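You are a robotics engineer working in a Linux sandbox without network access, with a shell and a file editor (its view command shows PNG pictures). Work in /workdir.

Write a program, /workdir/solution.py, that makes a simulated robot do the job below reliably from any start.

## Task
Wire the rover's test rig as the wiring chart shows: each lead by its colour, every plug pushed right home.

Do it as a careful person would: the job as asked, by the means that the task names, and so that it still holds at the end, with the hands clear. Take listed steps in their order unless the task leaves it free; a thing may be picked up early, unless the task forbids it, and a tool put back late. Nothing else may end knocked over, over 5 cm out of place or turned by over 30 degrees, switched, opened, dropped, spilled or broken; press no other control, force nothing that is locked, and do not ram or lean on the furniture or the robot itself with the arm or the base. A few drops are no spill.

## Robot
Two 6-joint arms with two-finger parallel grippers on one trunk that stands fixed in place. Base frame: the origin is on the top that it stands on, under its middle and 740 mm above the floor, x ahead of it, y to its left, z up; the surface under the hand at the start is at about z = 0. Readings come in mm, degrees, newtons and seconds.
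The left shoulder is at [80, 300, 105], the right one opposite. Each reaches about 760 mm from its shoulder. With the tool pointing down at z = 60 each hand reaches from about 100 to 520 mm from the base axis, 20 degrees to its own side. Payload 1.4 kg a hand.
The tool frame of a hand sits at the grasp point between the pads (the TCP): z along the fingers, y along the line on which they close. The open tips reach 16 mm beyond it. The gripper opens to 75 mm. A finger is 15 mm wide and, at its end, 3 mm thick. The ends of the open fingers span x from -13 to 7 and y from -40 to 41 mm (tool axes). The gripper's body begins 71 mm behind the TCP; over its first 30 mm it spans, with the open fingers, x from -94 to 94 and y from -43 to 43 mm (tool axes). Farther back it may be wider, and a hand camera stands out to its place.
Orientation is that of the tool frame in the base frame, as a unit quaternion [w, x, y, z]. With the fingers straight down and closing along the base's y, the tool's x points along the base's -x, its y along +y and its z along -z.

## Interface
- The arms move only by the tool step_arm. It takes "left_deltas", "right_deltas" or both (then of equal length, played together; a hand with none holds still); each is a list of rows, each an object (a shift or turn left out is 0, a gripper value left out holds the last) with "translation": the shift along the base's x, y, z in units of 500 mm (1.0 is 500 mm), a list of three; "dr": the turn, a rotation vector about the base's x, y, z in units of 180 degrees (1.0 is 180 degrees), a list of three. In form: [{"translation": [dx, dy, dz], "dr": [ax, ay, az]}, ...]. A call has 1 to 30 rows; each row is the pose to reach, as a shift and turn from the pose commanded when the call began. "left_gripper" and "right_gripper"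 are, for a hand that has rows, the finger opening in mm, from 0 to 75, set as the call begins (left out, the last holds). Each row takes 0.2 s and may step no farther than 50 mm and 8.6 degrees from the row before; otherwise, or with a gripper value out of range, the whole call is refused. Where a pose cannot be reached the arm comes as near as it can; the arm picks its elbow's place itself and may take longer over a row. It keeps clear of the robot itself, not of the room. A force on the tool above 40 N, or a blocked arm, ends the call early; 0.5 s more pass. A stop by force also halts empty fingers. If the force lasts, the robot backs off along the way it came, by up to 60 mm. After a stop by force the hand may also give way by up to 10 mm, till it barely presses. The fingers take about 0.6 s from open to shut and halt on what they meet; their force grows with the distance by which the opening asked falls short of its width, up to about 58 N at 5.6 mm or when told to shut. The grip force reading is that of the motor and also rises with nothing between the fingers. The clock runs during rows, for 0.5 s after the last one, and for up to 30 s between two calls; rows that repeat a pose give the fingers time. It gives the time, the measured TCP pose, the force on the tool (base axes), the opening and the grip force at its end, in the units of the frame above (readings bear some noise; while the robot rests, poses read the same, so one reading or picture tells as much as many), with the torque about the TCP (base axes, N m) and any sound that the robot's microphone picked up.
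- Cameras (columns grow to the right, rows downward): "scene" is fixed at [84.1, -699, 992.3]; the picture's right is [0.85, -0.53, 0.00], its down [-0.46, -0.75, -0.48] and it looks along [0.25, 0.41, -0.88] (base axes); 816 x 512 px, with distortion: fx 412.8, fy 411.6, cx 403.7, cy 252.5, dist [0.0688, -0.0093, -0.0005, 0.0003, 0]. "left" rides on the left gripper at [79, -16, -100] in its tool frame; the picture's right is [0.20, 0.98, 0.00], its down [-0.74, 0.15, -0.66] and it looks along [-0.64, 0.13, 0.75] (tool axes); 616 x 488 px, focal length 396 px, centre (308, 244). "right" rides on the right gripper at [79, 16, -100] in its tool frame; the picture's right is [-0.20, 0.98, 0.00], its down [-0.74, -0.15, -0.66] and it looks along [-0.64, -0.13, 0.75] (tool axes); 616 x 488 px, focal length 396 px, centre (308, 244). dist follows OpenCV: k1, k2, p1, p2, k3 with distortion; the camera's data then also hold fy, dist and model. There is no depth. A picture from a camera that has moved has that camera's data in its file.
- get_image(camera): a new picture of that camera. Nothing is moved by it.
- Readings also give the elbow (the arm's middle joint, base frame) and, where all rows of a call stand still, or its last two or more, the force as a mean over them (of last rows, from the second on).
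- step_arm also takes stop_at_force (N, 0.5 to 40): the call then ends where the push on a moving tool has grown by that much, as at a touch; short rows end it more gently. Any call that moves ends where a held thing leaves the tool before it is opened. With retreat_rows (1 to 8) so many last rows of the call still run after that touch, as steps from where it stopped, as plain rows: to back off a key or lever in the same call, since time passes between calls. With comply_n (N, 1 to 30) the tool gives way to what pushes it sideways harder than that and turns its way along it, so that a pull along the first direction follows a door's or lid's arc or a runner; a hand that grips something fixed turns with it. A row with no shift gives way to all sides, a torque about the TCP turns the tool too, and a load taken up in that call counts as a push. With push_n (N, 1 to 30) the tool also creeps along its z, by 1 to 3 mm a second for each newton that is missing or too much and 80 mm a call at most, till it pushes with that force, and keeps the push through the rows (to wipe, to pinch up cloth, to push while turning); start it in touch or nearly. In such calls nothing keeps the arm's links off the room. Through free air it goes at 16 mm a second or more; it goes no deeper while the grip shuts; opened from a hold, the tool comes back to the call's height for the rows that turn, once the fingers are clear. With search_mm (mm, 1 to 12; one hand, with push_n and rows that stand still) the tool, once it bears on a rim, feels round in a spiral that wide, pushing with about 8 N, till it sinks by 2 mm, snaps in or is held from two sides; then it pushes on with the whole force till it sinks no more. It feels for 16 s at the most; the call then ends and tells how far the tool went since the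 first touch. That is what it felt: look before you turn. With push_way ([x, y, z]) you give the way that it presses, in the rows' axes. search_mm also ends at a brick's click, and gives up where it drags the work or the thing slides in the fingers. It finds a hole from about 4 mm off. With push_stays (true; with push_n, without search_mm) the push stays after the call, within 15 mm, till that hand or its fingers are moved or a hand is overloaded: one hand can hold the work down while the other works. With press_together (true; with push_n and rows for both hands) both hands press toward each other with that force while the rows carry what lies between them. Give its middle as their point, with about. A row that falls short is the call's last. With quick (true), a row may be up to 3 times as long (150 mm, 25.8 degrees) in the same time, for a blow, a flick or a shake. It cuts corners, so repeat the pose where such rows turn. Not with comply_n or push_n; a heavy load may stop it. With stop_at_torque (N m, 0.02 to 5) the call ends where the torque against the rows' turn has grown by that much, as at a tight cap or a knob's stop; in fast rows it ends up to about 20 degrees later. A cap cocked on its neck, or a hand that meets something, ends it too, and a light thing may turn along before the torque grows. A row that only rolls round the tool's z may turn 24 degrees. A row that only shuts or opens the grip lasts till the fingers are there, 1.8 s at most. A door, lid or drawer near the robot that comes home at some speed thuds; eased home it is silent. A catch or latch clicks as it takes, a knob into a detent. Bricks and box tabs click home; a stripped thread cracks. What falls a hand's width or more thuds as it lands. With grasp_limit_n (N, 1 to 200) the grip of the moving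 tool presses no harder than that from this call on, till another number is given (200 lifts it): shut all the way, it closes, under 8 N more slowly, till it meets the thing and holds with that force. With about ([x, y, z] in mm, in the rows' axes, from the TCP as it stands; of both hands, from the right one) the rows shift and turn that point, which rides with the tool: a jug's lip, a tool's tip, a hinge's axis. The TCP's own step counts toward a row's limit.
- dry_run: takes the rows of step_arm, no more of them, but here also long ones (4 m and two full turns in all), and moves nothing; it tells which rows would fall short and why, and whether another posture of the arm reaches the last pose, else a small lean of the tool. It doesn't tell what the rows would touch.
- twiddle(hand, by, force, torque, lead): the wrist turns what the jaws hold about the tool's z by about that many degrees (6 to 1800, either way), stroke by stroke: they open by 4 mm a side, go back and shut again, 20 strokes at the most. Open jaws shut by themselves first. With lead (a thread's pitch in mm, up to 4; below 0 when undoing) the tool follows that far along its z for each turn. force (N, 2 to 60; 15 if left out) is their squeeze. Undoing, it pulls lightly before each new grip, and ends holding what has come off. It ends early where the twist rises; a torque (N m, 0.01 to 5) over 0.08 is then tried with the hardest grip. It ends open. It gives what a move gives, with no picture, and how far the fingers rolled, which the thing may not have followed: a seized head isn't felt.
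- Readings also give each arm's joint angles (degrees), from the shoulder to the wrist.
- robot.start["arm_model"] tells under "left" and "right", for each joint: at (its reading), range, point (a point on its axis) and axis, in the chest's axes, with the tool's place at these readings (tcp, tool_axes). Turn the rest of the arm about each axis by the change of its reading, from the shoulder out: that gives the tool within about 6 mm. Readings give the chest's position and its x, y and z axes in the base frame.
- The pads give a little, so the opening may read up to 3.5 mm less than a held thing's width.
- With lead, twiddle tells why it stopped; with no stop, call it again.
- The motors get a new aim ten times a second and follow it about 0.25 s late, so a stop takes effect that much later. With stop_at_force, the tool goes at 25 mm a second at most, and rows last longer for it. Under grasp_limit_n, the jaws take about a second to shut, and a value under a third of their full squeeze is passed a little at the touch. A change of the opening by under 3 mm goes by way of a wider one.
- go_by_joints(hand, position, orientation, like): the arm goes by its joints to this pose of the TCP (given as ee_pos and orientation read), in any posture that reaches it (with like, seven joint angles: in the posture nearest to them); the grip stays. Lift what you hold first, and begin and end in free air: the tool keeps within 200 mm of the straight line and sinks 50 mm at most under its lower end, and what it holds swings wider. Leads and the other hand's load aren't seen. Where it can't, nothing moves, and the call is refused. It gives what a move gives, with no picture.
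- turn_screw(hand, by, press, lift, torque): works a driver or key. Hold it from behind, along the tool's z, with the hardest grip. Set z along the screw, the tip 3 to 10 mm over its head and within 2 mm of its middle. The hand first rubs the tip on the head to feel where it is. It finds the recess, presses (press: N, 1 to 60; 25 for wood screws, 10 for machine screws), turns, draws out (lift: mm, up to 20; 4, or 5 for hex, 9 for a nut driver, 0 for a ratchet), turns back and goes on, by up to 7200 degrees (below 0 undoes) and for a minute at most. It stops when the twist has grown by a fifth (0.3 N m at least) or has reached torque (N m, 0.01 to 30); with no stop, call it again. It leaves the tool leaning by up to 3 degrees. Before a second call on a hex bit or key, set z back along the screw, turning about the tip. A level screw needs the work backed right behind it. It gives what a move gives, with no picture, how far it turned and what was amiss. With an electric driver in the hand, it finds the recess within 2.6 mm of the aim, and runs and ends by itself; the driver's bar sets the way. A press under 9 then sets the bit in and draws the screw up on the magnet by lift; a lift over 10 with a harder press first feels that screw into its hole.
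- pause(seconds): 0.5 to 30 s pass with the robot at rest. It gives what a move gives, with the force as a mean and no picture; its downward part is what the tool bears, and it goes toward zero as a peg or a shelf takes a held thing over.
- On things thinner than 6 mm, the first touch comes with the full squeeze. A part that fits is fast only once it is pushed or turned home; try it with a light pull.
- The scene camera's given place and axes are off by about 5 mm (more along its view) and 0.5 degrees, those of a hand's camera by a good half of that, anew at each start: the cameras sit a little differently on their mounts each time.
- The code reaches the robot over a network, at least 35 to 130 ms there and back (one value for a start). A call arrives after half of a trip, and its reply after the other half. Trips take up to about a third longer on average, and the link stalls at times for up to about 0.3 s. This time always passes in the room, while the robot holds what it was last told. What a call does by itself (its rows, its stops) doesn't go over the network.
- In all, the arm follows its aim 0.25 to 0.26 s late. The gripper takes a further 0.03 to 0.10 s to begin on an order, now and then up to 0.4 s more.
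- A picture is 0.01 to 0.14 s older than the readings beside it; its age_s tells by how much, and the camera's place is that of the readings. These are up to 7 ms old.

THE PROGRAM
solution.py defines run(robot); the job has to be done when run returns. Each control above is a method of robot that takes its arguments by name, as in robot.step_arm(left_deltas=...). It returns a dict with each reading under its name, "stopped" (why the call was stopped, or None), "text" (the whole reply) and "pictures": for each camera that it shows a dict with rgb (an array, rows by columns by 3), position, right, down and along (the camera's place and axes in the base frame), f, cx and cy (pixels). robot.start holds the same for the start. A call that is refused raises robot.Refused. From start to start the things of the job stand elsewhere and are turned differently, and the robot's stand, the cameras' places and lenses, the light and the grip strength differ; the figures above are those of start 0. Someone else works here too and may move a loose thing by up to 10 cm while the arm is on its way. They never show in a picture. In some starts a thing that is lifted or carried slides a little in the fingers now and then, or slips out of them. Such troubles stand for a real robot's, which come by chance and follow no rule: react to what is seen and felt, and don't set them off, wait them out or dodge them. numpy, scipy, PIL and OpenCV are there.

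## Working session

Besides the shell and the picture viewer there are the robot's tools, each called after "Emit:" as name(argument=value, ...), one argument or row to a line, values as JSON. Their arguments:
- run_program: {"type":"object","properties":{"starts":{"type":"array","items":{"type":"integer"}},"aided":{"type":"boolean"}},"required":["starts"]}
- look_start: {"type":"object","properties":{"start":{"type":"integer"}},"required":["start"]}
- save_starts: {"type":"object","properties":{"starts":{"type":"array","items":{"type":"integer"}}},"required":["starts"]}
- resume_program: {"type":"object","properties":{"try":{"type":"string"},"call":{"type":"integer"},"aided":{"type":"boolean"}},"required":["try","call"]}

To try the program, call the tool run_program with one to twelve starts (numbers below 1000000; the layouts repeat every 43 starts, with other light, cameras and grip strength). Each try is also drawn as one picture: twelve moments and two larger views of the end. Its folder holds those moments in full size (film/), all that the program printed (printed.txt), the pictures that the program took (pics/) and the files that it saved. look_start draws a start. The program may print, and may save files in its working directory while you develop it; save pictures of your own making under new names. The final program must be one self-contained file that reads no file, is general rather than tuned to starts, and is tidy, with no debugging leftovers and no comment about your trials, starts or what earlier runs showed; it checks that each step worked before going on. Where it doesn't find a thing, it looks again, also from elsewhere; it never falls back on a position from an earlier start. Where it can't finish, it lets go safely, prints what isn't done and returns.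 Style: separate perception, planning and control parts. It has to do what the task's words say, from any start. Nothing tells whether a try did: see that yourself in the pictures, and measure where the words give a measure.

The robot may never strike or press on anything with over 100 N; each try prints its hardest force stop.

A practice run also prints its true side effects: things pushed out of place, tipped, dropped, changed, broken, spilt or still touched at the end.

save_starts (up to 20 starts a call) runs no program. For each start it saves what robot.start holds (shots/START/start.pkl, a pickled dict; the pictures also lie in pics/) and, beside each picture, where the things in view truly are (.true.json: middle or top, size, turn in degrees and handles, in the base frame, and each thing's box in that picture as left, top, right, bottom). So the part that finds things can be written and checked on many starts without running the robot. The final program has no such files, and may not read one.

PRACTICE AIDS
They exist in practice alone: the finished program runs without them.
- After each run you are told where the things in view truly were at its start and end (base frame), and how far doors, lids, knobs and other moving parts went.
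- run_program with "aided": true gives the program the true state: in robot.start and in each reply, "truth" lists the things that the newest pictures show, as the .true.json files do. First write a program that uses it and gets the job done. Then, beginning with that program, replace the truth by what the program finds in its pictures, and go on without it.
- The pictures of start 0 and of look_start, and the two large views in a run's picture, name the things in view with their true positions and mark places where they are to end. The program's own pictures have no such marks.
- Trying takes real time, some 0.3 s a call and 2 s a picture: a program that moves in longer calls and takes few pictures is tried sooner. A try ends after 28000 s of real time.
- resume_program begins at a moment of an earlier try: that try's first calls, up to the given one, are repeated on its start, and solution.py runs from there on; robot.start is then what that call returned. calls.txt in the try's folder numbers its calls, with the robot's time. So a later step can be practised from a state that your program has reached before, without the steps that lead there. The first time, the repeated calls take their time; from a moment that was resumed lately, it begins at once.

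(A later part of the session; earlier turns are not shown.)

```bash
cd /workdir; cat src/52_planner.py src/60_arm.py
```

```text
# ======================================================================================
# Planning: poses and ways
# ======================================================================================
# A plug is picked up at a slant well below zero, and swivelled in the grip till the camera
# sees its pin and a hand that is tilted a little holds it upright.

WORK_SLANTS = (-4, 42)
TETHER, TAUT = 190, 235           # how far from its socket a lead's free end lies, and how far it can be taken
PIVOT = vec(3, 0, 10.5)           # where a swivelled plug's axis passes between the pads
SWIVEL_RADIUS, LAST_LEAN = 26, 20


@dataclass
class Grasp:
    side: str
    tilt: float
    pin_away: bool
    for_work: bool = True
    cost: float = 0.

    def pose(self, plug):
        return Pose.placing(GRIP_POINT, plug.middle, hand_axes(plug.yaw + (0 if self.pin_away else 180), self.tilt))

    def slant(self, plug):
        return self.tilt + (plug.dip - 90 if self.pin_away else 90 - plug.dip)


@dataclass
class Swivel:
    """The hand's way round a pin that bears on the foot of an upright face of the rig.

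    The hand first goes ahead till the plug is nearly upright, and then tilts about the plug.
    """
    corner: np.ndarray
    yaw: float
    slant: float
    last_tilt: float

    def poses(self):
        first_lean = np.clip(-10 - self.slant, LAST_LEAN + 5, 50)
        first_tilt = self.slant + first_lean
        stages = ([(lean, first_tilt) for lean in np.arange(first_lean, LAST_LEAN + 3, -8)]
                  + [(LAST_LEAN, tilt) for tilt in np.linspace(first_tilt, self.last_tilt, 7)])
        tip = self.corner - level(self.yaw) * PIN_RADIUS + UP * 5.5
        return [Pose.placing(PIVOT, tip - SWIVEL_RADIUS * plug_axis(self.yaw, 90 - lean), hand_axes(self.yaw, tilt))
                for lean, tilt in stages]


@dataclass
class Layout:
    """How a lead is laid out: the socket that is filled first, and where the other end is to lie."""
    socket: int
    free_end: Plug


class Planner:
    """Chooses poses and ways that the arms can take. A little chance makes a second try differ from the first."""

    def __init__(self, room):
        self.room, self.calibration = room, room.calibration
        self.chance = np.random.default_rng(0)

    def joints(self, side, pose, gap=2., in_passing=False, opening=GRIP_OPENING):
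        """The joint readings for a pose that the arm can take with this gap round it, else None."""
        q = self.calibration.joints(side, pose)
        if q is None or min((q - JOINT_MIN).min(), (JOINT_MAX - q).min()) < 3.5 or q[2] < 25:
            return None
        if norm(skeleton(side, q)[0][3, :2] - FOOT[side][:2]) < 45:
            return None
        room, headroom = self.room.gaps(side, q, opening=opening)
        return q if room >= gap and (headroom >= 0 or not in_passing) else None

    def can(self, side, *poses, **room):
        return all(self.joints(side, pose, **room) is not None for pose in poses)

    def cheapest(self, options, allowed, dither=0.3):
        """The cheapest of some (cost, option) pairs that is allowed, or None."""
        ranked = sorted(options, key=lambda option: option[0] + dither * self.chance.random())
        return next((option for _, option in ranked if allowed(option)), None)

    @staticmethod
    def aloft(q):
        """The joints of the arm drawn up and in, facing the way it does."""
        return vec(q[0], -2, 72, 80, 90, q[5])

    @staticmethod
    def hoisted(q):
        """The joints of the arm held so high that a lead hangs clear of everything."""
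        return vec(q[0], -4, 52, 50, 90, 0)

    def route(self, side, start, goal, towed=None):
        """Joint waypoints up from the start, across, and down to the goal; low for a hand that tows a lead."""
        detours = [] if towed else [[]]
        for height in (60, 90, 120, 150) if towed else (70, 120, 170, 210):
            up, down = (self.raised(side, q, height) for q in (start, goal))
            detours += [[up, down], [up, (up + down) / 2 + vec(0, 12, -16, 4, 0, 0), down]]
        if not towed:
            detours += [[up, *map(self.aloft, ends), down] for ends in ([goal], [start], [start, goal])]
        best, least = None, np.inf
        for detour in detours:
            risk = self._risk(side, [start, *detour, goal], towed)
            if risk < 0.9 * least - 30:
                best, least = detour, risk
            if least < 30:
                break
        return [*best, goal]

    def _risk(self, side, way, towed):
        """How much room a way lacks, summed over its length."""
        points = np.vstack([np.linspace(a, b, 3 + int(np.abs(b - a).max() / 3)) for a, b in zip(way, way[1:])])
        spots = np.array([forward(side, q).p for q in points])
        gap, headroom = np.array([self.room.gaps(side, q, towed is not None) for q in points]).T
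        lack = 30 * np.maximum(-gap, 0) + 2 * np.maximum(8 - gap, 0) + np.maximum(-headroom, 0)
        anchor = self.room.anchor(towed)
        if anchor is not None:
            lack += np.maximum(np.linalg.norm(spots - self.room.rig.at(SOCKETS[anchor] + 10 * UP), axis=1) - TAUT, 0)
        steps = np.linalg.norm(np.diff(spots, axis=0), axis=1) + np.abs(np.diff(points, axis=0)).max(axis=1)
        return (lack[1:] + lack[:-1]) @ steps / 2

    def raised(self, side, q, height):
        """The joints of the tool raised to a height, or as near it as the arm allows, tilting it if need be."""
        pose = self.calibration.tool(side, q)
        tries = (self.joints(side, Pose(pose.p + UP * rise, pose.R @ rot_y(tilt)), gap)
                 for gap in (0, -20) for rise in np.arange(height - pose.p[2], 0, -25) for tilt in (0, -8, 8, -16, 16))
        return next((higher for higher in tries if higher is not None), q)

    def hanging(self, side, spot):
        """The joints at which a held lead hangs just over a spot, or None."""
        place = vec(spot[0], spot[1], 335)
        tries = (self.joints(side, Pose(place, hand_axes(heading(spot - FOOT[side]), tilt)), 10)
                 for tilt in (50, 62, 38, 75, 25))
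        return next((q for q in tries if q is not None), None)

    def viewpoint(self, side, mount, spot, distance, facing=None, best_tilt=0):
        """A pose whose camera sees a spot beyond the fingertips, from about this far."""
        sight = mount.R @ unit(vec(0, -0.3, 1))
        ahead = heading(spot - FOOT[side]) if facing is None else facing
        options = [(abs(np.log(far)) * 5 + abs(tilt - best_tilt) / 14 + abs(turn) / (70 if facing is None else 25),
                    Pose.placing(mount.p + sight * distance * far, spot, hand_axes(ahead + turn, tilt)))
                   for far in (0.8, 1, 1.2, 1.5) for tilt in (-10, 0, 10, 20, 30, 42, 54)
                   for turn in (0, -25, 25, -50, 50, -80, 80, -120, 120, 180)]
        return self.cheapest(options, lambda pose: (
            pose.p[2] > 50 and self.joints(side, pose, 12, True) is not None
            and self.room.in_sight(pose.at(mount.p), spot)))

    def grasp(self, side, plug, for_work, ways=(True, False)):
        """The best way for an arm to pick a plug up, or None. For work, its pin must point away from the camera."""
        best_tilt = 22 - plug.dip
        options = []
        for pin_away, tilt in product((True,) if for_work else ways, (-18, -9, 0, 7, 14, 22, 28, 34, 40)):
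            grasp = Grasp(side, tilt, pin_away, for_work)
            grasp.cost = abs(tilt - (best_tilt if for_work else 5)) / (10 if for_work else 30)
            if not for_work or grasp.slant(plug) > -74:
                options.append((grasp.cost, grasp))

        def allowed(grasp):
            pose = grasp.pose(plug)
            return self.can(side, *[pose.shifted(UP * rise) for rise in (0, 50)])
        return self.cheapest(options, allowed)

    def regrasp(self, grasp, plug):
        """The same kind of grasp, for a plug that is now known better."""
        return self.grasp(grasp.side, plug, grasp.for_work, (grasp.pin_away,))

    def swivel(self, side, slant, spot, socket):
        """Where a plug that is held at this slant is best swivelled: near a spot, and not far from a socket."""
        rig = self.room.rig
        faces = [(vec(u, HUB_FRONT, PLATE_TOP + 3), 90) for u in range(-72, 73, 18)]
        for way in (-1, 1):
            faces += [(vec(way * u, PLATE_FRONT, 0), 90) for u in (120, 135, 150)]
            faces += [(vec(way * u, BOX_FRONT, PLATE_TOP + 3), 90) for u in (128, 140)]
            faces += [(vec(way * PLATE_HALF, v, 0), 90 + 90 * way) for v in (-20, 10)]
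        options = []
        for (corner, facing), turn, tilt in product(faces, (0, -15, 15, -28, 28), (34, 38, 29)):
            swivel = Swivel(rig.at(corner), heading(rig.R[:, 0]) + facing + turn, slant, tilt)
            stretch = max(0, norm(corner - SOCKETS[socket]) - 110)
            cost = norm(swivel.corner - spot) / 120 + stretch / 25 + (turn / 16) ** 2 + abs(34 - tilt) / 8
            options.append((cost, swivel))

        def allowed(swivel):
            poses = swivel.poses()
            return self.can(side, poses[0].shifted(UP * 40), poses[0], poses[-4], poses[-1],
                            poses[-1].shifted(UP * 25), opening=SOCKET_OPENING)
        return self.cheapest(options, allowed)

    def layout(self, side, colour, sockets):
        """The layout that leaves a lead's second plug easy to pick up, or None."""
        rig, room = self.room.rig, self.room
        seated = rig.at(SOCKETS[list(room.seated)] * vec(1, 1, 0))
        options = []
        for socket, yaw in product(sockets, range(0, 360, 10)):
            anchor = rig.at(SOCKETS[socket] * vec(1, 1, 0))
            end = Plug(colour, anchor + level(yaw) * TETHER + UP * BODY_RADIUS, level(yaw))
            gap = room.distances(end.point([-40, 0, 50])).min()
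            crossed = (line_distances(seated, anchor, end.middle) < 30).sum()
            if gap > 10:
                cost = max(0, 60 - gap) / 15 + max(0, 50 - room.crowding(colour, end.middle)) / 15 + crossed
                options.append((cost, Layout(socket, end)))

        def allowed(layout):
            end = layout.free_end
            if self.hanging(side, end.point(-70)) is None or not self._graspable(side, end):
                return False
            swivel = self.swivel(side, -60, end.middle, layout.socket)
            back = unit((end.middle - swivel.corner) * vec(1, 1, 0)) if swivel else ORIGIN
            return swivel is not None and (norm(end.middle - swivel.corner) < TAUT or self._graspable(
                side, Plug(colour, swivel.corner * vec(1, 1, 0) + back * TAUT + UP * BODY_RADIUS, back)))
        return self.cheapest(options, allowed, 0.6)

    def _graspable(self, side, plug):
        """Whether a plug can be taken for work, also if it comes to lie a little otherwise."""
        return all(self.grasp(side, Plug(plug.colour, plug.middle + plug.axis * shift, level(plug.yaw + turn)), True)
                   for shift, turn in ((-20, -18), (-20, 18), (25, -18), (25, 18)))

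    def upright(self, side, mount, held, socket):
        """Tool axes that hold a plug upright over a socket, with room to spare and the rig's marks in sight."""
        rig = self.room.rig
        hole = rig.at(SOCKETS[socket])
        options = []
        for turn, lean in product(range(-75, 76, 15), (0, -3, 3)):
            axes = hand_axes(heading(rig.R[:, 1]) + turn, slant_of(held) + lean)
            seen = (Pose.placing(held.tip, hole, axes) @ mount).local(rig.at(MARKS))
            in_sight = (np.abs(seen[:, :2] / seen[:, 2:] + vec(0, 0.2)) < vec(0.68, 0.36)).all(axis=1).sum()
            twist = abs(wrap(heading(rig.R[:, 1]) + turn - heading(hole - FOOT[side])))
            options.append((abs(turn) / 40 + twist / 60 + abs(lean) + max(0, 8 - in_sight) / 4, axes))
        for gap in (2, -3, -8):
            axes = self.cheapest(options, lambda axes: self.can(
                side, *[Pose.placing(held.tip, hole + UP * rise, axes) for rise in (-PIN_LENGTH, 5, 30)],
                gap=gap, opening=SOCKET_OPENING))
            if axes is not None:
                return axes
        return None

    def relay(self, worker, ends):
        """For a lead that the worker cannot take: which end to move, how, and where to lay it."""
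        rig = self.room.rig
        options = []
        for side, end in product(SIDES, ends):
            grasp = self.grasp(side, end, False)
            if grasp is None:
                continue
            other = next((e for e in ends if e is not end), None)
            tail = other.middle if other else end.point(GRIP_SPOT + LEAD_LENGTH)
            wing = np.sign(rig.local(end.middle)[0])
            for u, v, yaw in product(range(230, 500, 45), range(-190, 260, 45), range(0, 360, 20)):
                laid = Plug(end.colour, rig.at(vec(wing * u, v, BODY_RADIUS)), level(yaw))
                back = tail - laid.middle
                dragged = Plug(end.colour, laid.middle + unit(back) * min(norm(back), LEAD_LENGTH), unit(back))
                cost = (grasp.cost + norm(laid.middle - end.middle) / 150 + abs(wrap(yaw - heading(-back))) / 30
                        + max(0, LEAD_LENGTH - 20 - norm(back)) / 40 + (u - 230) / 300
                        + max(0, 20 - self.room.crowding(end.colour, end.middle)) / 8)
                options.append((cost, (end, grasp, laid, dragged if norm(back) > LEAD_LENGTH + 40 else None)))

        def handy(plug):
            further = Plug(plug.colour, plug.middle + 25 * unit(plug.middle - FOOT[worker]) * vec(1, 1, 0), plug.axis)
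            turned = [Plug(plug.colour, plug.middle, level(plug.yaw + turn)) for turn in (-20, 20)]
            return (self.room.crowding(plug.colour, plug.middle) > 35 and all(
                self.can(worker, Grasp(worker, 30, True).pose(p).shifted(UP * 30)) for p in [further] + turned))

        def possible(option):
            _, grasp, laid, _ = option
            pose = grasp.pose(laid)
            return self.can(grasp.side, pose, pose.shifted(UP * 50)) and self.room.distances(laid.tip[None])[0] > 25

        def helpful(option):
            return possible(option) and any(plug is not None and handy(plug) for plug in option[2:])

        halfway = [(norm(option[2].middle - FOOT[worker]) / 100 + cost / 3, option) for cost, option in options]
        return self.cheapest(options, helpful) or self.cheapest(halfway, possible, 2)


# ======================================================================================
# Control: the arms
# ======================================================================================

class Setback(Exception):
    """A step that did not work out; the job looks again and tries anew."""


class GiveUp(Exception):
    """Something without which the job cannot go on."""


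class Link:
    """The robot, with its latest readings and the sounds heard so far."""

    def __init__(self, robot):
        self.robot = robot
        self.reply = robot.start
        self.sounds = []

    def call(self, control, **arguments):
        try:
            reply = getattr(self.robot, control)(**arguments)
        except self.robot.Refused as refusal:
            raise Setback(f"a call was refused: {refusal}") from refusal
        self.sounds += [line for line in reply.get("text", "").splitlines() if "heard" in line]
        if control != "get_image":
            self.reply = reply
        return reply

    def count(self, sound):
        return sum(line.count(sound) for line in self.sounds)


class Arm:
    """Moves one arm through true poses, leading each joint by the lag that its friction causes."""

    LAG = vec(0.4, 0.9, 0.95, 1.0, 0.9, 0.75)
    ROW_SHIFT, ROW_TURN, ROWS = 40, 7.5, 30

    def __init__(self, link, side, calibration):
        self.link, self.side, self.calibration = link, side, calibration
        start = link.robot.start
        self.given_mount = tool_reading(start, side).inverse() @ camera_reading(start["pictures"][side])
        self.mount = self.given_mount
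        self.command = None
        self.yield_here()

    @property
    def joints(self):
        return inverse(self.side, tool_reading(self.link.reply, self.side))

    @property
    def pose(self):
        return self.calibration.tool(self.side, self.joints)

    @property
    def opening(self):
        return self.link.reply[self.side + "_gripper_width"]

    @property
    def squeeze(self):
        return self.link.reply[self.side + "_finger_force"]

    def joints_for(self, pose):
        q = self.calibration.joints(self.side, pose)
        if q is None:
            raise Setback("a pose is out of reach")
        return q

    def look(self):
        picture = self.link.call("get_image", camera=self.side)["pictures"][self.side]
        joints = inverse(self.side, camera_reading(picture) @ self.given_mount.inverse())
        view = View(picture, self.side, joints, self.mount, self.opening)
        view.tool = self.calibration.tool(self.side, joints)
        return view

    def yield_here(self):
        """Make the pose that the arm is in the commanded one."""
        reply, self.command = self.link.reply, self.joints
        self.link.call("go_by_joints", hand=self.side, position=list(reply[self.side + "_ee_pos"]),
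                       orientation=list(reply[self.side + "_orientation"]))

    def play(self, commands, opening=None, **options):
        """Send joint commands, a row for each at the least."""
        rows = []
        commands = [np.clip(command, JOINT_MIN + 1, JOINT_MAX - 1) for command in commands]
        for start, end in zip([self.command] + commands, commands):
            rows += self._rows_between(start, end)
        for first in range(0, len(rows), self.ROWS):
            batch = rows[first:first + self.ROWS]
            arguments = {self.side + "_deltas": self._deltas(batch), **options}
            if opening is not None:
                arguments[self.side + "_gripper"] = opening
            reply = self.link.call("step_arm", **arguments)
            self.command = batch[-1]
            if reply["stopped"] or "out of reach" in reply["text"]:
                self.yield_here()
                raise Setback(f"the {self.side} arm was stopped: {reply['stopped'] or 'out of reach'}")

    def rest(self, rows=2, opening=None, **options):
        self.play([self.command] * rows, opening, **options)

    def follow(self, targets, load=0., **options):
        """Go through joint readings, with a `load` added to the commands."""
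        q = self.joints
        lead = np.clip(self.command - q, -self.LAG, self.LAG)
        commands = []
        for target in targets:
            moved = np.abs(target - q) > 0.08
            lead = np.where(moved, self.LAG * np.sign(target - q), lead)
            q = np.where(moved, target, q)
            commands.append(target + lead + load)
        self.play(commands + commands[-1:] * 2, **options)

    def line(self, goal, about=ORIGIN, step=25, **options):
        """Go straight, by `step` a row."""
        start = self.pose
        count = 1 + int(max(norm(goal.at(about) - start.at(about)) / step, norm(turn_of(goal.R @ start.R.T)) / 6))
        self.follow([self.joints_for(start.towards(goal, (i + 1) / count, about)) for i in range(count)], **options)

    def settle(self, goal, about=ORIGIN, within=1.2):
        """Take out what the last move fell short by."""
        target = self.joints_for(goal)
        for _ in range(3):
            if norm(self.pose.at(about) - goal.at(about)) < within:
                return
            miss = target - self.joints
            taut = (self.command - self.joints) * np.sign(miss) > 0.5 * self.LAG
            command = np.where(taut, self.command + miss, target + 0.8 * self.LAG * np.sign(miss))
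            self.play([np.where(np.abs(miss) < 0.1, self.command, command)] * 2)

    def loading(self, point, force):
        """The command beyond the joints' readings that presses a point of the tool on with this force."""
        torque = np.degrees(jacobian(self.side, self.joints, point)).T @ force / 1000
        return np.degrees(torque / STIFFNESS)

    def press(self, point, way, axes):
        """Push a point of the tool along a way, harder and harder, till the caller has had enough.

        After each step, this yields its force and how far the point went in it.
        """
        start, gone = self.pose.at(point), 0.
        for force in (3, 7, 11, 15, 19):
            goal = Pose.placing(point, start + way * (gone + 2.5), axes)
            self.follow([self.joints_for(goal)], load=self.loading(point, way * force))
            before, gone = gone, (self.pose.at(point) - start) @ way
            yield force, gone - before

    def relax(self):
        self.play([self.joints] * 2)

    def open(self, opening):
        self.rest(3, opening, grasp_limit_n=200)

    def grip_firmly(self):
        self.rest(4, 0, grasp_limit_n=200)

    def grip_lightly(self):
        """Ease a firm grip, so that a plug can swivel between the pads."""
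        for _ in range(4):
            self.rest(3, grasp_limit_n=1)
            if self.squeeze < 7.5:
                return
            self.grip_firmly()
        raise Setback("the grip would not ease")

    @property
    def holds_plug(self):
        return 9 < self.opening < 12.8

    def _rows_between(self, start, end):
        count = 1
        while True:
            joints = [start + (end - start) * i / count for i in range(count + 1)]
            poses = [forward(self.side, q) for q in joints]
            worst = max(max(norm(b.p - a.p) / self.ROW_SHIFT, norm(turn_of(b.R @ a.R.T)) / self.ROW_TURN)
                        for a, b in zip(poses, poses[1:]))
            if worst <= 1:
                return joints[1:]
            count = int(count * worst) + 1

    def _deltas(self, rows):
        start = forward(self.side, self.command)
        return [{"translation": list((pose.p - start.p) / 500), "dr": list(turn_of(pose.R @ start.R.T) / 180)}
                for pose in (forward(self.side, q) for q in rows)]
```

```bash
cd /workdir; cat src/70_scout.py src/72_hands.py
```

```text
# ======================================================================================
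# Control: looking about
# ======================================================================================

class Scout:
    """Moves the hand cameras about, and keeps the room and the calibration up to date with what they see."""

    def __init__(self, arms, room, planner):
        self.arms, self.room, self.planner = arms, room, planner
        self.calibration = room.calibration
        self.marks = RigMarks()
        self.worker = None

    def travel(self, arm, pose, opening=None):
        """Take an empty hand to a pose, with the other arm out of its way."""
        for other in self.arms.values():
            if other is not arm:
                self.park(other)
        arm.follow(self.planner.route(arm.side, arm.joints, arm.joints_for(pose)), opening=opening)

    def visit(self, arm, pose):
        """Take a wide open hand to a pose for a picture; tell whether it got there."""
        try:
            self.travel(arm, pose, 75)
        except Setback:
            return False
        return True

    def park(self, arm):
        goal = self.planner.aloft(np.zeros(6))
        if np.abs(arm.joints - goal).max() > 4:
            arm.follow(self.planner.route(arm.side, arm.joints, goal))

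    def look(self, arm):
        view = arm.look()
        self.register(view)
        return view

    def register(self, view):
        """Correct a view's pose by the rig's marks in it, also if the rig has been moved; tell whether it worked."""
        expected = (view.sample(view.clear, self.room.rig.at(MARKS[None])) > 0.9).sum()
        for reach, least in ((8, 3), (35, 5), (130, 6), (8, 1)):
            if expected >= (3 if reach < 20 else 10) and self._take_marks(view, reach, least):
                return reach < 20 or self._take_marks(view, 8, 3)
        return False

    def _take_marks(self, view, reach, least):
        marks, pixels = self.marks.find(view, self.room.rig, reach)
        taken = len(marks) >= least and (self.calibration.update(view, marks, pixels) or (
            len(marks) >= 6 and self.calibration.update(view, marks, pixels, rig_moved=True)))
        view.tool = self.calibration.tool(view.side, view.joints)
        return taken

    def measure_cameras(self):
        """Find each camera's place on its hand, from a picture that shows the fingertips against the table."""
        for arm in self.arms.values():
            arm.open(75)
            mount = measure_mount(arm.look())
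            for turn, reach in ((0, 170), (-35, 170), (35, 170), (60, 200), (20, 260)):
                if mount is not None:
                    break
                facing = MIRROR[arm.side] * turn
                self.visit(arm, Pose(FOOT[arm.side] + level(facing) * reach + UP * 135, hand_axes(facing, 0)))
                mount = measure_mount(arm.look())
            arm.mount = mount or arm.mount

    def find_rig(self):
        """Look over the table between the arms till the sockets show."""
        for (turn, reach, tilt), side in product(((25, 215, 8), (5, 260, 10), (50, 250, 10), (25, 150, 0),
                                                  (30, 320, 15), (-20, 230, 8)), reversed(SIDES)):
            arm, facing = self.arms[side], MIRROR[side] * turn
            self.calibration.guess_rig(Pose(FOOT[side] + level(facing) * (reach + 15), rot_z(-90)))
            self.visit(arm, Pose(FOOT[side] + level(facing) * reach + UP * (140 + tilt), hand_axes(facing, tilt)))
            view = arm.look()
            if self._take_marks(view, 150, 7) and self._take_marks(view, 8, 6):
                self.marks.learn(view, self.room.rig)
                self.worker = min(self.arms.values(), key=lambda a: norm(FOOT[a.side] - self.room.rig.p))
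                return
        raise GiveUp("the rig was not found")

    def rig_views(self, stations, tilt=0):
        """The worker's registered pictures of the rig; a station is a spot on it, a distance and a turn."""
        worker = self.worker
        for u, v, distance, turn in stations:
            rig = self.room.rig
            pose = self.planner.viewpoint(worker.side, worker.mount, rig.at(vec(u, v, TOP + 5)), distance,
                                          heading(rig.R[:, 1]) + turn, tilt)
            if pose is not None and self.visit(worker, pose):
                view = worker.look()
                if self.register(view):
                    yield view

    def calibrate(self):
        for view in self.rig_views(((0, 20, 220, 0), (-75, 45, 175, 25), (75, 45, 175, -25), (0, 30, 170, -50),
                                    (0, 30, 170, 50))):
            self.marks.learn(view, self.room.rig)

    def find_rig_again(self):
        next(self.rig_views(((0, 30, 250, 0), (-40, 30, 290, 30), (40, 30, 290, -30), (0, 30, 340, 0)), 10), None)

    def seated_gaps(self):
        """How far each seated plug stands proud of its socket; None for one that is not made out."""
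        gaps = {socket: [] for socket in self.room.seated}
        for view in self.rig_views(((-70, 30, 200, 15), (-30, 50, 200, -25), (0, 20, 200, 0), (30, 50, 200, 25),
                                    (70, 30, 200, -15)), 20):
            for socket, colour in self.room.seated.items():
                gap = standing_gap(view, colour, self.room.rig.at(SOCKETS[socket]))
                gaps[socket] += [] if gap is None else [gap]
        return {socket: float(np.median(seen)) if seen else None for socket, seen in gaps.items()}

    def calibrate_helper(self):
        helper = next(arm for arm in self.arms.values() if arm is not self.worker)
        for u, distance in ((50, 220), (20, 290)):
            spot = self.room.rig.at(vec(u * MIRROR[helper.side], 35, TOP + 5))
            pose = self.planner.viewpoint(helper.side, helper.mount, spot, distance)
            if pose is not None and self.visit(helper, pose):
                self.look(helper)

    def read_chart(self):
        """Look at the chart till two pictures tell the same wiring."""
        arm, readings = self.worker, []
        for (back, height, tilt), aside in product(((280, 215, 55), (250, 250, 48), (320, 190, 62), (230, 200, 50)),
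                                                   (0, -50, 50)):
            chart = self.room.chart or self.room.likely_chart
            place = chart.p + chart.R[:, 0] * aside - np.cross(UP, chart.R[:, 0]) * back + UP * height
            pose = Pose(place, hand_axes(heading(chart.at(CHART_DOTS[7]) - place) - 8 * MIRROR[arm.side], tilt))
            if self.planner.joints(arm.side, pose, 10) is None or not self.visit(arm, pose):
                continue
            view = self.look(arm)
            chart = find_chart(view, self.room.likely_chart)
            wiring = read_chart(view, chart)
            if wiring is not None:
                self.room.chart = chart
                if wiring in readings:
                    return wiring
                readings.append(wiring)
        if not readings:
            raise GiveUp("the chart could not be read")
        return readings[0]

    def sight_plugs(self, view, colour):
        """Note the loose plugs of a colour that a picture shows, and forget those that it should show and does not."""
        def is_open(spot):
            return self.room.is_open(spot) and self.room.in_sight(view.camera.p, spot)

        tethered = self.room.anchor(colour) is not None
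        found = find_plugs(view, colour, is_open, tethered)
        kept = [plug for plug in self.room.plugs[colour]
                if all(norm(plug.middle - new.middle) > 45 for new in found)
                and not (shows(view, plug) and norm(plug.middle - view.camera.p) < 300)]
        self.room.plugs[colour] = sorted(found + kept, key=lambda plug: -plug.score)[:1 if tethered else 2]
        return found

    def search(self, colours, spots, distance=290):
        """Look at one spot after another till each colour is found; a lead is followed from one end to the other."""
        seen = np.full((1, 3), np.inf)
        while True:
            known = [self.room.plugs[colour] for colour in colours]
            far_ends = [ends[0].point(GRIP_SPOT + LEAD_LENGTH) for ends in known
                        if len(ends) == 1 and self.room.anchor(ends[0].colour) is None]
            spot = next((spot for spot in far_ends + ([] if all(known) else spots) if spot[0] > 20
                         and self.room.is_open(spot) and np.linalg.norm((seen - spot)[:, :2], axis=1).min() > 25), None)
            if spot is None:
                return
            seen = np.vstack([seen, spot])
            view = self.view_of(spot, distance)
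            if view is not None:
                seen = np.vstack([seen, self._covered(view)])
                for colour in colours:
                    self.sight_plugs(view, colour)

    def view_of(self, spot, distance):
        """A picture of a spot by the handier arm; None if neither gets one."""
        for arm in sorted(self.arms.values(), key=lambda a: norm(FOOT[a.side] - spot) - 120 * (a is self.worker)):
            pose = self.planner.viewpoint(arm.side, arm.mount, spot, distance)
            if pose is not None and self.visit(arm, pose):
                return self.look(arm)
        return None

    @staticmethod
    def _covered(view):
        """Spots on the table that a picture shows well, with room round them."""
        spots = grid(np.arange(0, ROOM_BACK, 30), np.arange(-900, 901, 30), BODY_RADIUS).reshape(-1, 3)
        around = spots[:, None] + np.array([level(yaw) * 62 for yaw in range(0, 360, 45)])
        near = np.linalg.norm(spots - view.camera.p, axis=1) < 410
        return spots[near & (view.sample(view.clear, around).min(axis=1) > 0.5)]

    def tether_spots(self, socket, likely):
        """Spots where the free end of a seated lead may lie, the likeliest first."""
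        anchor = self.room.rig.at(SOCKETS[socket] * vec(1, 1, 0))
        spots = [anchor + level(yaw) * TETHER + UP * 15 for yaw in range(0, 360, 15)]
        return sorted(spots, key=lambda spot: norm(spot - likely))[:11]

    def table_spots(self):
        """Spots all over the table, those beside the rig first."""
        middle = self.room.rig.p[1]
        rounds = (((330, 460), (400,)), ((330, 460), (540, 260)), ((230, 560), (400, 260, 540)),
                  ((330, 460, 560, 230), (130, 660)), ((0, 120), (150, 260, 400, 540)))
        return [vec(x, middle + wing * aside, BODY_RADIUS)
                for asides, xs in rounds for wing in (-1, 1) for aside in asides for x in xs]


# ======================================================================================
# Control: handling plugs
# ======================================================================================

class Handler:
    """Picks plugs up, lays them down, swivels them in the grip, and pushes or pulls those in a socket."""

    def __init__(self, scout):
        self.scout, self.room, self.planner = scout, scout.room, scout.planner

    def inspect(self, arm, plug, pin_away):
        """Look closely at a plug; give it as it really lies, and the picture."""
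        facing = plug.yaw + (0 if pin_away else 180)
        facing += 65 if wrap(heading(plug.middle - FOOT[arm.side]) - facing) > 0 else -65
        pose = self.planner.viewpoint(arm.side, arm.mount, plug.middle, 185, facing)
        if pose is None:
            raise Setback(f"there is no view of the {plug.colour} plug")
        self.scout.travel(arm, pose, GRIP_OPENING)
        view = self.scout.look(arm)
        near = [new for new in self.scout.sight_plugs(view, plug.colour) if norm(new.middle - plug.middle) < 60]
        if not near:
            self.room.plugs[plug.colour] = [known for known in self.room.plugs[plug.colour] if known is not plug]
            raise Setback(f"the {plug.colour} plug is not where it was seen")
        return near[0], view

    def pick(self, arm, plug, grasp):
        """Take a plug in a firm grip; give it as it lay, and the grasp as it was made."""
        plug, first = self.inspect(arm, plug, grasp.pin_away)
        grasp = self.planner.regrasp(grasp, plug)
        if grasp is None:
            raise Setback(f"the {plug.colour} plug lies out of reach")
        self.scout.travel(arm, grasp.pose(plug).shifted(UP * 32))
        closer = fit_plug([first, self.scout.look(arm)], plug, self.room.anchor(plug.colour) is not None)
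        if closer.score > 0.5 and norm(closer.middle - plug.middle) < 20:
            plug = closer
        pose = grasp.pose(plug)
        arm.line(pose.shifted(UP * 16), GRIP_POINT, 12)
        arm.settle(pose.shifted(UP * 16), GRIP_POINT)
        if plug.middle[2] < 10:
            self.touch_down(arm, pose)
        else:
            arm.line(pose, GRIP_POINT, 6)
            arm.settle(pose, GRIP_POINT)
        arm.grip_firmly()
        if not arm.holds_plug:
            raise Setback(f"the fingers did not close on the {plug.colour} plug alone")
        return plug, grasp

    @staticmethod
    def touch_down(arm, pose):
        """Lower the hand toward a pose, and past it, till the table stops it."""
        arm.line(pose.shifted(UP * 7), GRIP_POINT, 5)
        height = arm.pose.at(GRIP_POINT)[2]
        for depth in np.arange(-4, 14, 3):
            arm.follow([arm.joints_for(pose.shifted(-UP * depth))])
            before, height = height, arm.pose.at(GRIP_POINT)[2]
            if before - height < 1.2 and height - (pose.at(GRIP_POINT)[2] - depth) > 2:
                return

    def tow(self, arm, colour, pose):
        arm.follow(self.planner.route(arm.side, arm.joints, arm.joints_for(pose), colour))
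        self.check_grip(arm, colour)

    @staticmethod
    def check_grip(arm, colour):
        if not arm.holds_plug:
            raise Setback(f"the {colour} plug slipped out of the fingers")

    def lift(self, arm, height):
        arm.follow([self.planner.raised(arm.side, arm.joints, height)])

    def release(self, arm):
        """Open the fingers and draw them back."""
        pose = arm.pose
        arm.open(GRIP_OPENING if self.room.is_open(pose.p) else SOCKET_OPENING)
        arm.line(pose.shifted(UP * 12 - pose.R[:, 2] * 15), step=12)

    def let_go(self, arm):
        self.release(arm)
        self.lift(arm, arm.pose.p[2] + 45)

    def relay(self, arm, plug, grasp, laid):
        """Lay a plug somewhere else, towing its lead."""
        plug, grasp = self.pick(arm, plug, grasp)
        goal = grasp.pose(Plug(laid.colour, laid.middle + UP * (plug.middle[2] - plug.lowest - BODY_RADIUS),
                               plug_axis(laid.yaw, plug.dip)))
        self.tow(arm, laid.colour, goal.shifted(UP * 20))
        arm.line(goal.shifted(UP * 2), GRIP_POINT, 6)
        self.let_go(arm)

    def lay_out(self, arm, layout):
        """Hoist the held lead and let its other end down where it is to lie; the next tow lays it down."""
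        end = layout.free_end
        over = self.planner.hanging(arm.side, end.point(-70))
        start = self.planner.raised(arm.side, arm.joints, 170)
        arm.follow([start, self.planner.hoisted(start)])
        arm.follow([self.planner.hoisted(over), over])
        arm.rest(6)
        self.check_grip(arm, end.colour)

    def put_down(self, arm, layout):
        """Leave the held plug on the table, where the layout has the free end."""
        end = layout.free_end
        grasp = self.planner.grasp(arm.side, end, True)
        if grasp is not None:
            self.tow(arm, end.colour, grasp.pose(end).shifted(UP * 26))
        self.let_go(arm)

    def grip_standing(self, arm, colour, socket):
        """Close the fingers on the plug in a socket; give it as they hold it."""
        held = Plug(colour, GRIP_POINT, rot_y(12) @ UP)
        del self.room.seated[socket]
        axes = self.planner.upright(arm.side, arm.mount, held, socket)
        self.room.seated[socket] = colour
        if axes is None:
            raise Setback(f"socket {SOCKET_NAMES[socket]} is out of reach")

        def grip_pose(rise):
            return Pose.placing(held.point(0), self.room.rig.at(SOCKETS[socket]) + UP * rise, axes)

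        self.scout.travel(arm, grip_pose(28), SOCKET_OPENING)
        view = arm.look()
        if not self.scout.register(view):
            raise Setback(f"socket {SOCKET_NAMES[socket]} could not be made out")
        pose = grip_pose(standing_gap(view, colour, self.room.rig.at(SOCKETS[socket])) or 0)
        arm.line(pose.shifted(UP * 12), GRIP_POINT, 8)
        arm.settle(pose.shifted(UP * 12), GRIP_POINT)
        arm.line(pose, GRIP_POINT, 6)
        arm.settle(pose, GRIP_POINT)
        arm.grip_firmly()
        if arm.opening < 9:
            del self.room.seated[socket]
            raise Setback(f"the {colour} plug has left socket {SOCKET_NAMES[socket]}")
        return held

    @staticmethod
    def push_home(arm, held):
        """Push a plug down its socket till it goes no further, or plainly is not in it."""
        for force, step in arm.press(held.tip, -UP, uprighted(arm.pose.R, held)):
            depth = TOP - arm.pose.at(held.tip)[2]
            if (force > 10 and depth < 4.5) or (force > 14 and depth > PIN_LENGTH - 2 and step < 0.8):
                break
        arm.relax()

    @staticmethod
    def pull_out(arm, held):
        """Draw a plug up out of its socket; tell whether it came."""
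        start = arm.pose
        for _ in arm.press(GRIP_POINT, UP, start.R):
            if arm.pose.at(held.tip)[2] > TOP - 2:
                arm.line(start.shifted(UP * max(TOP + 12 - start.at(held.tip)[2], 5)), GRIP_POINT, 6)
                return True
        arm.relax()
        return False

    def leave_home(self, arm, colour, socket):
        """Let go of a plug in its socket, and push it again while it stands proud; tell whether it ends home."""
        for _ in range(3):
            self.release(arm)
            view = arm.look()
            gap = standing_gap(view, colour, self.room.rig.at(SOCKETS[socket])) if self.scout.register(view) else None
            if gap is None or gap < 0.9:
                self.lift(arm, arm.pose.p[2] + 45)
                return True
            self.push_home(arm, self.grip_standing(arm, colour, socket))
        self.let_go(arm)
        return False

    def push_again(self, arm, colour, socket):
        self.push_home(arm, self.grip_standing(arm, colour, socket))
        return self.leave_home(arm, colour, socket)

    def unplug(self, arm, colour, socket):
        """Pull a seated plug out, and keep it in the hand."""
        if not self.pull_out(arm, self.grip_standing(arm, colour, socket)):
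            raise Setback(f"the {colour} plug would not come out")
        del self.room.seated[socket]

    def swivel(self, arm, slant, layout):
        """Turn the held plug toward the camera: its pin bears on the rig while the hand circles round it."""
        colour = layout.free_end.colour
        plan = self.planner.swivel(arm.side, slant, layout.free_end.middle, layout.socket)
        if plan is None:
            raise Setback(f"there is no room to swivel the {colour} plug")
        self.tow(arm, colour, plan.poses()[0].shifted(UP * 28 - level(plan.yaw) * 12))
        before = self.room.rig
        self.scout.look(arm)
        moved = self.room.rig @ before.inverse()
        poses, ahead = [moved @ pose for pose in plan.poses()], moved.R @ level(plan.yaw)
        arm.line(poses[0].shifted(-ahead * 9), PIVOT, 8)
        arm.settle(poses[0].shifted(-ahead * 9), PIVOT, 1.5)
        arm.grip_lightly()
        push = 0.8
        for pose in poses:
            for _ in range(5):
                arm.follow([arm.joints_for(pose)], load=arm.loading(PIVOT, ahead * push))
                behind = (pose.at(PIVOT) - arm.pose.at(PIVOT)) @ ahead
                push = np.clip(push + np.clip(0.15 * behind, -0.5, 0.5), 0.3, 3.5)
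                if behind < 3:
                    break
        arm.grip_firmly()
        arm.line(arm.pose.shifted(-ahead * 6))
        self.lift(arm, 85)
        self.check_grip(arm, colour)
```

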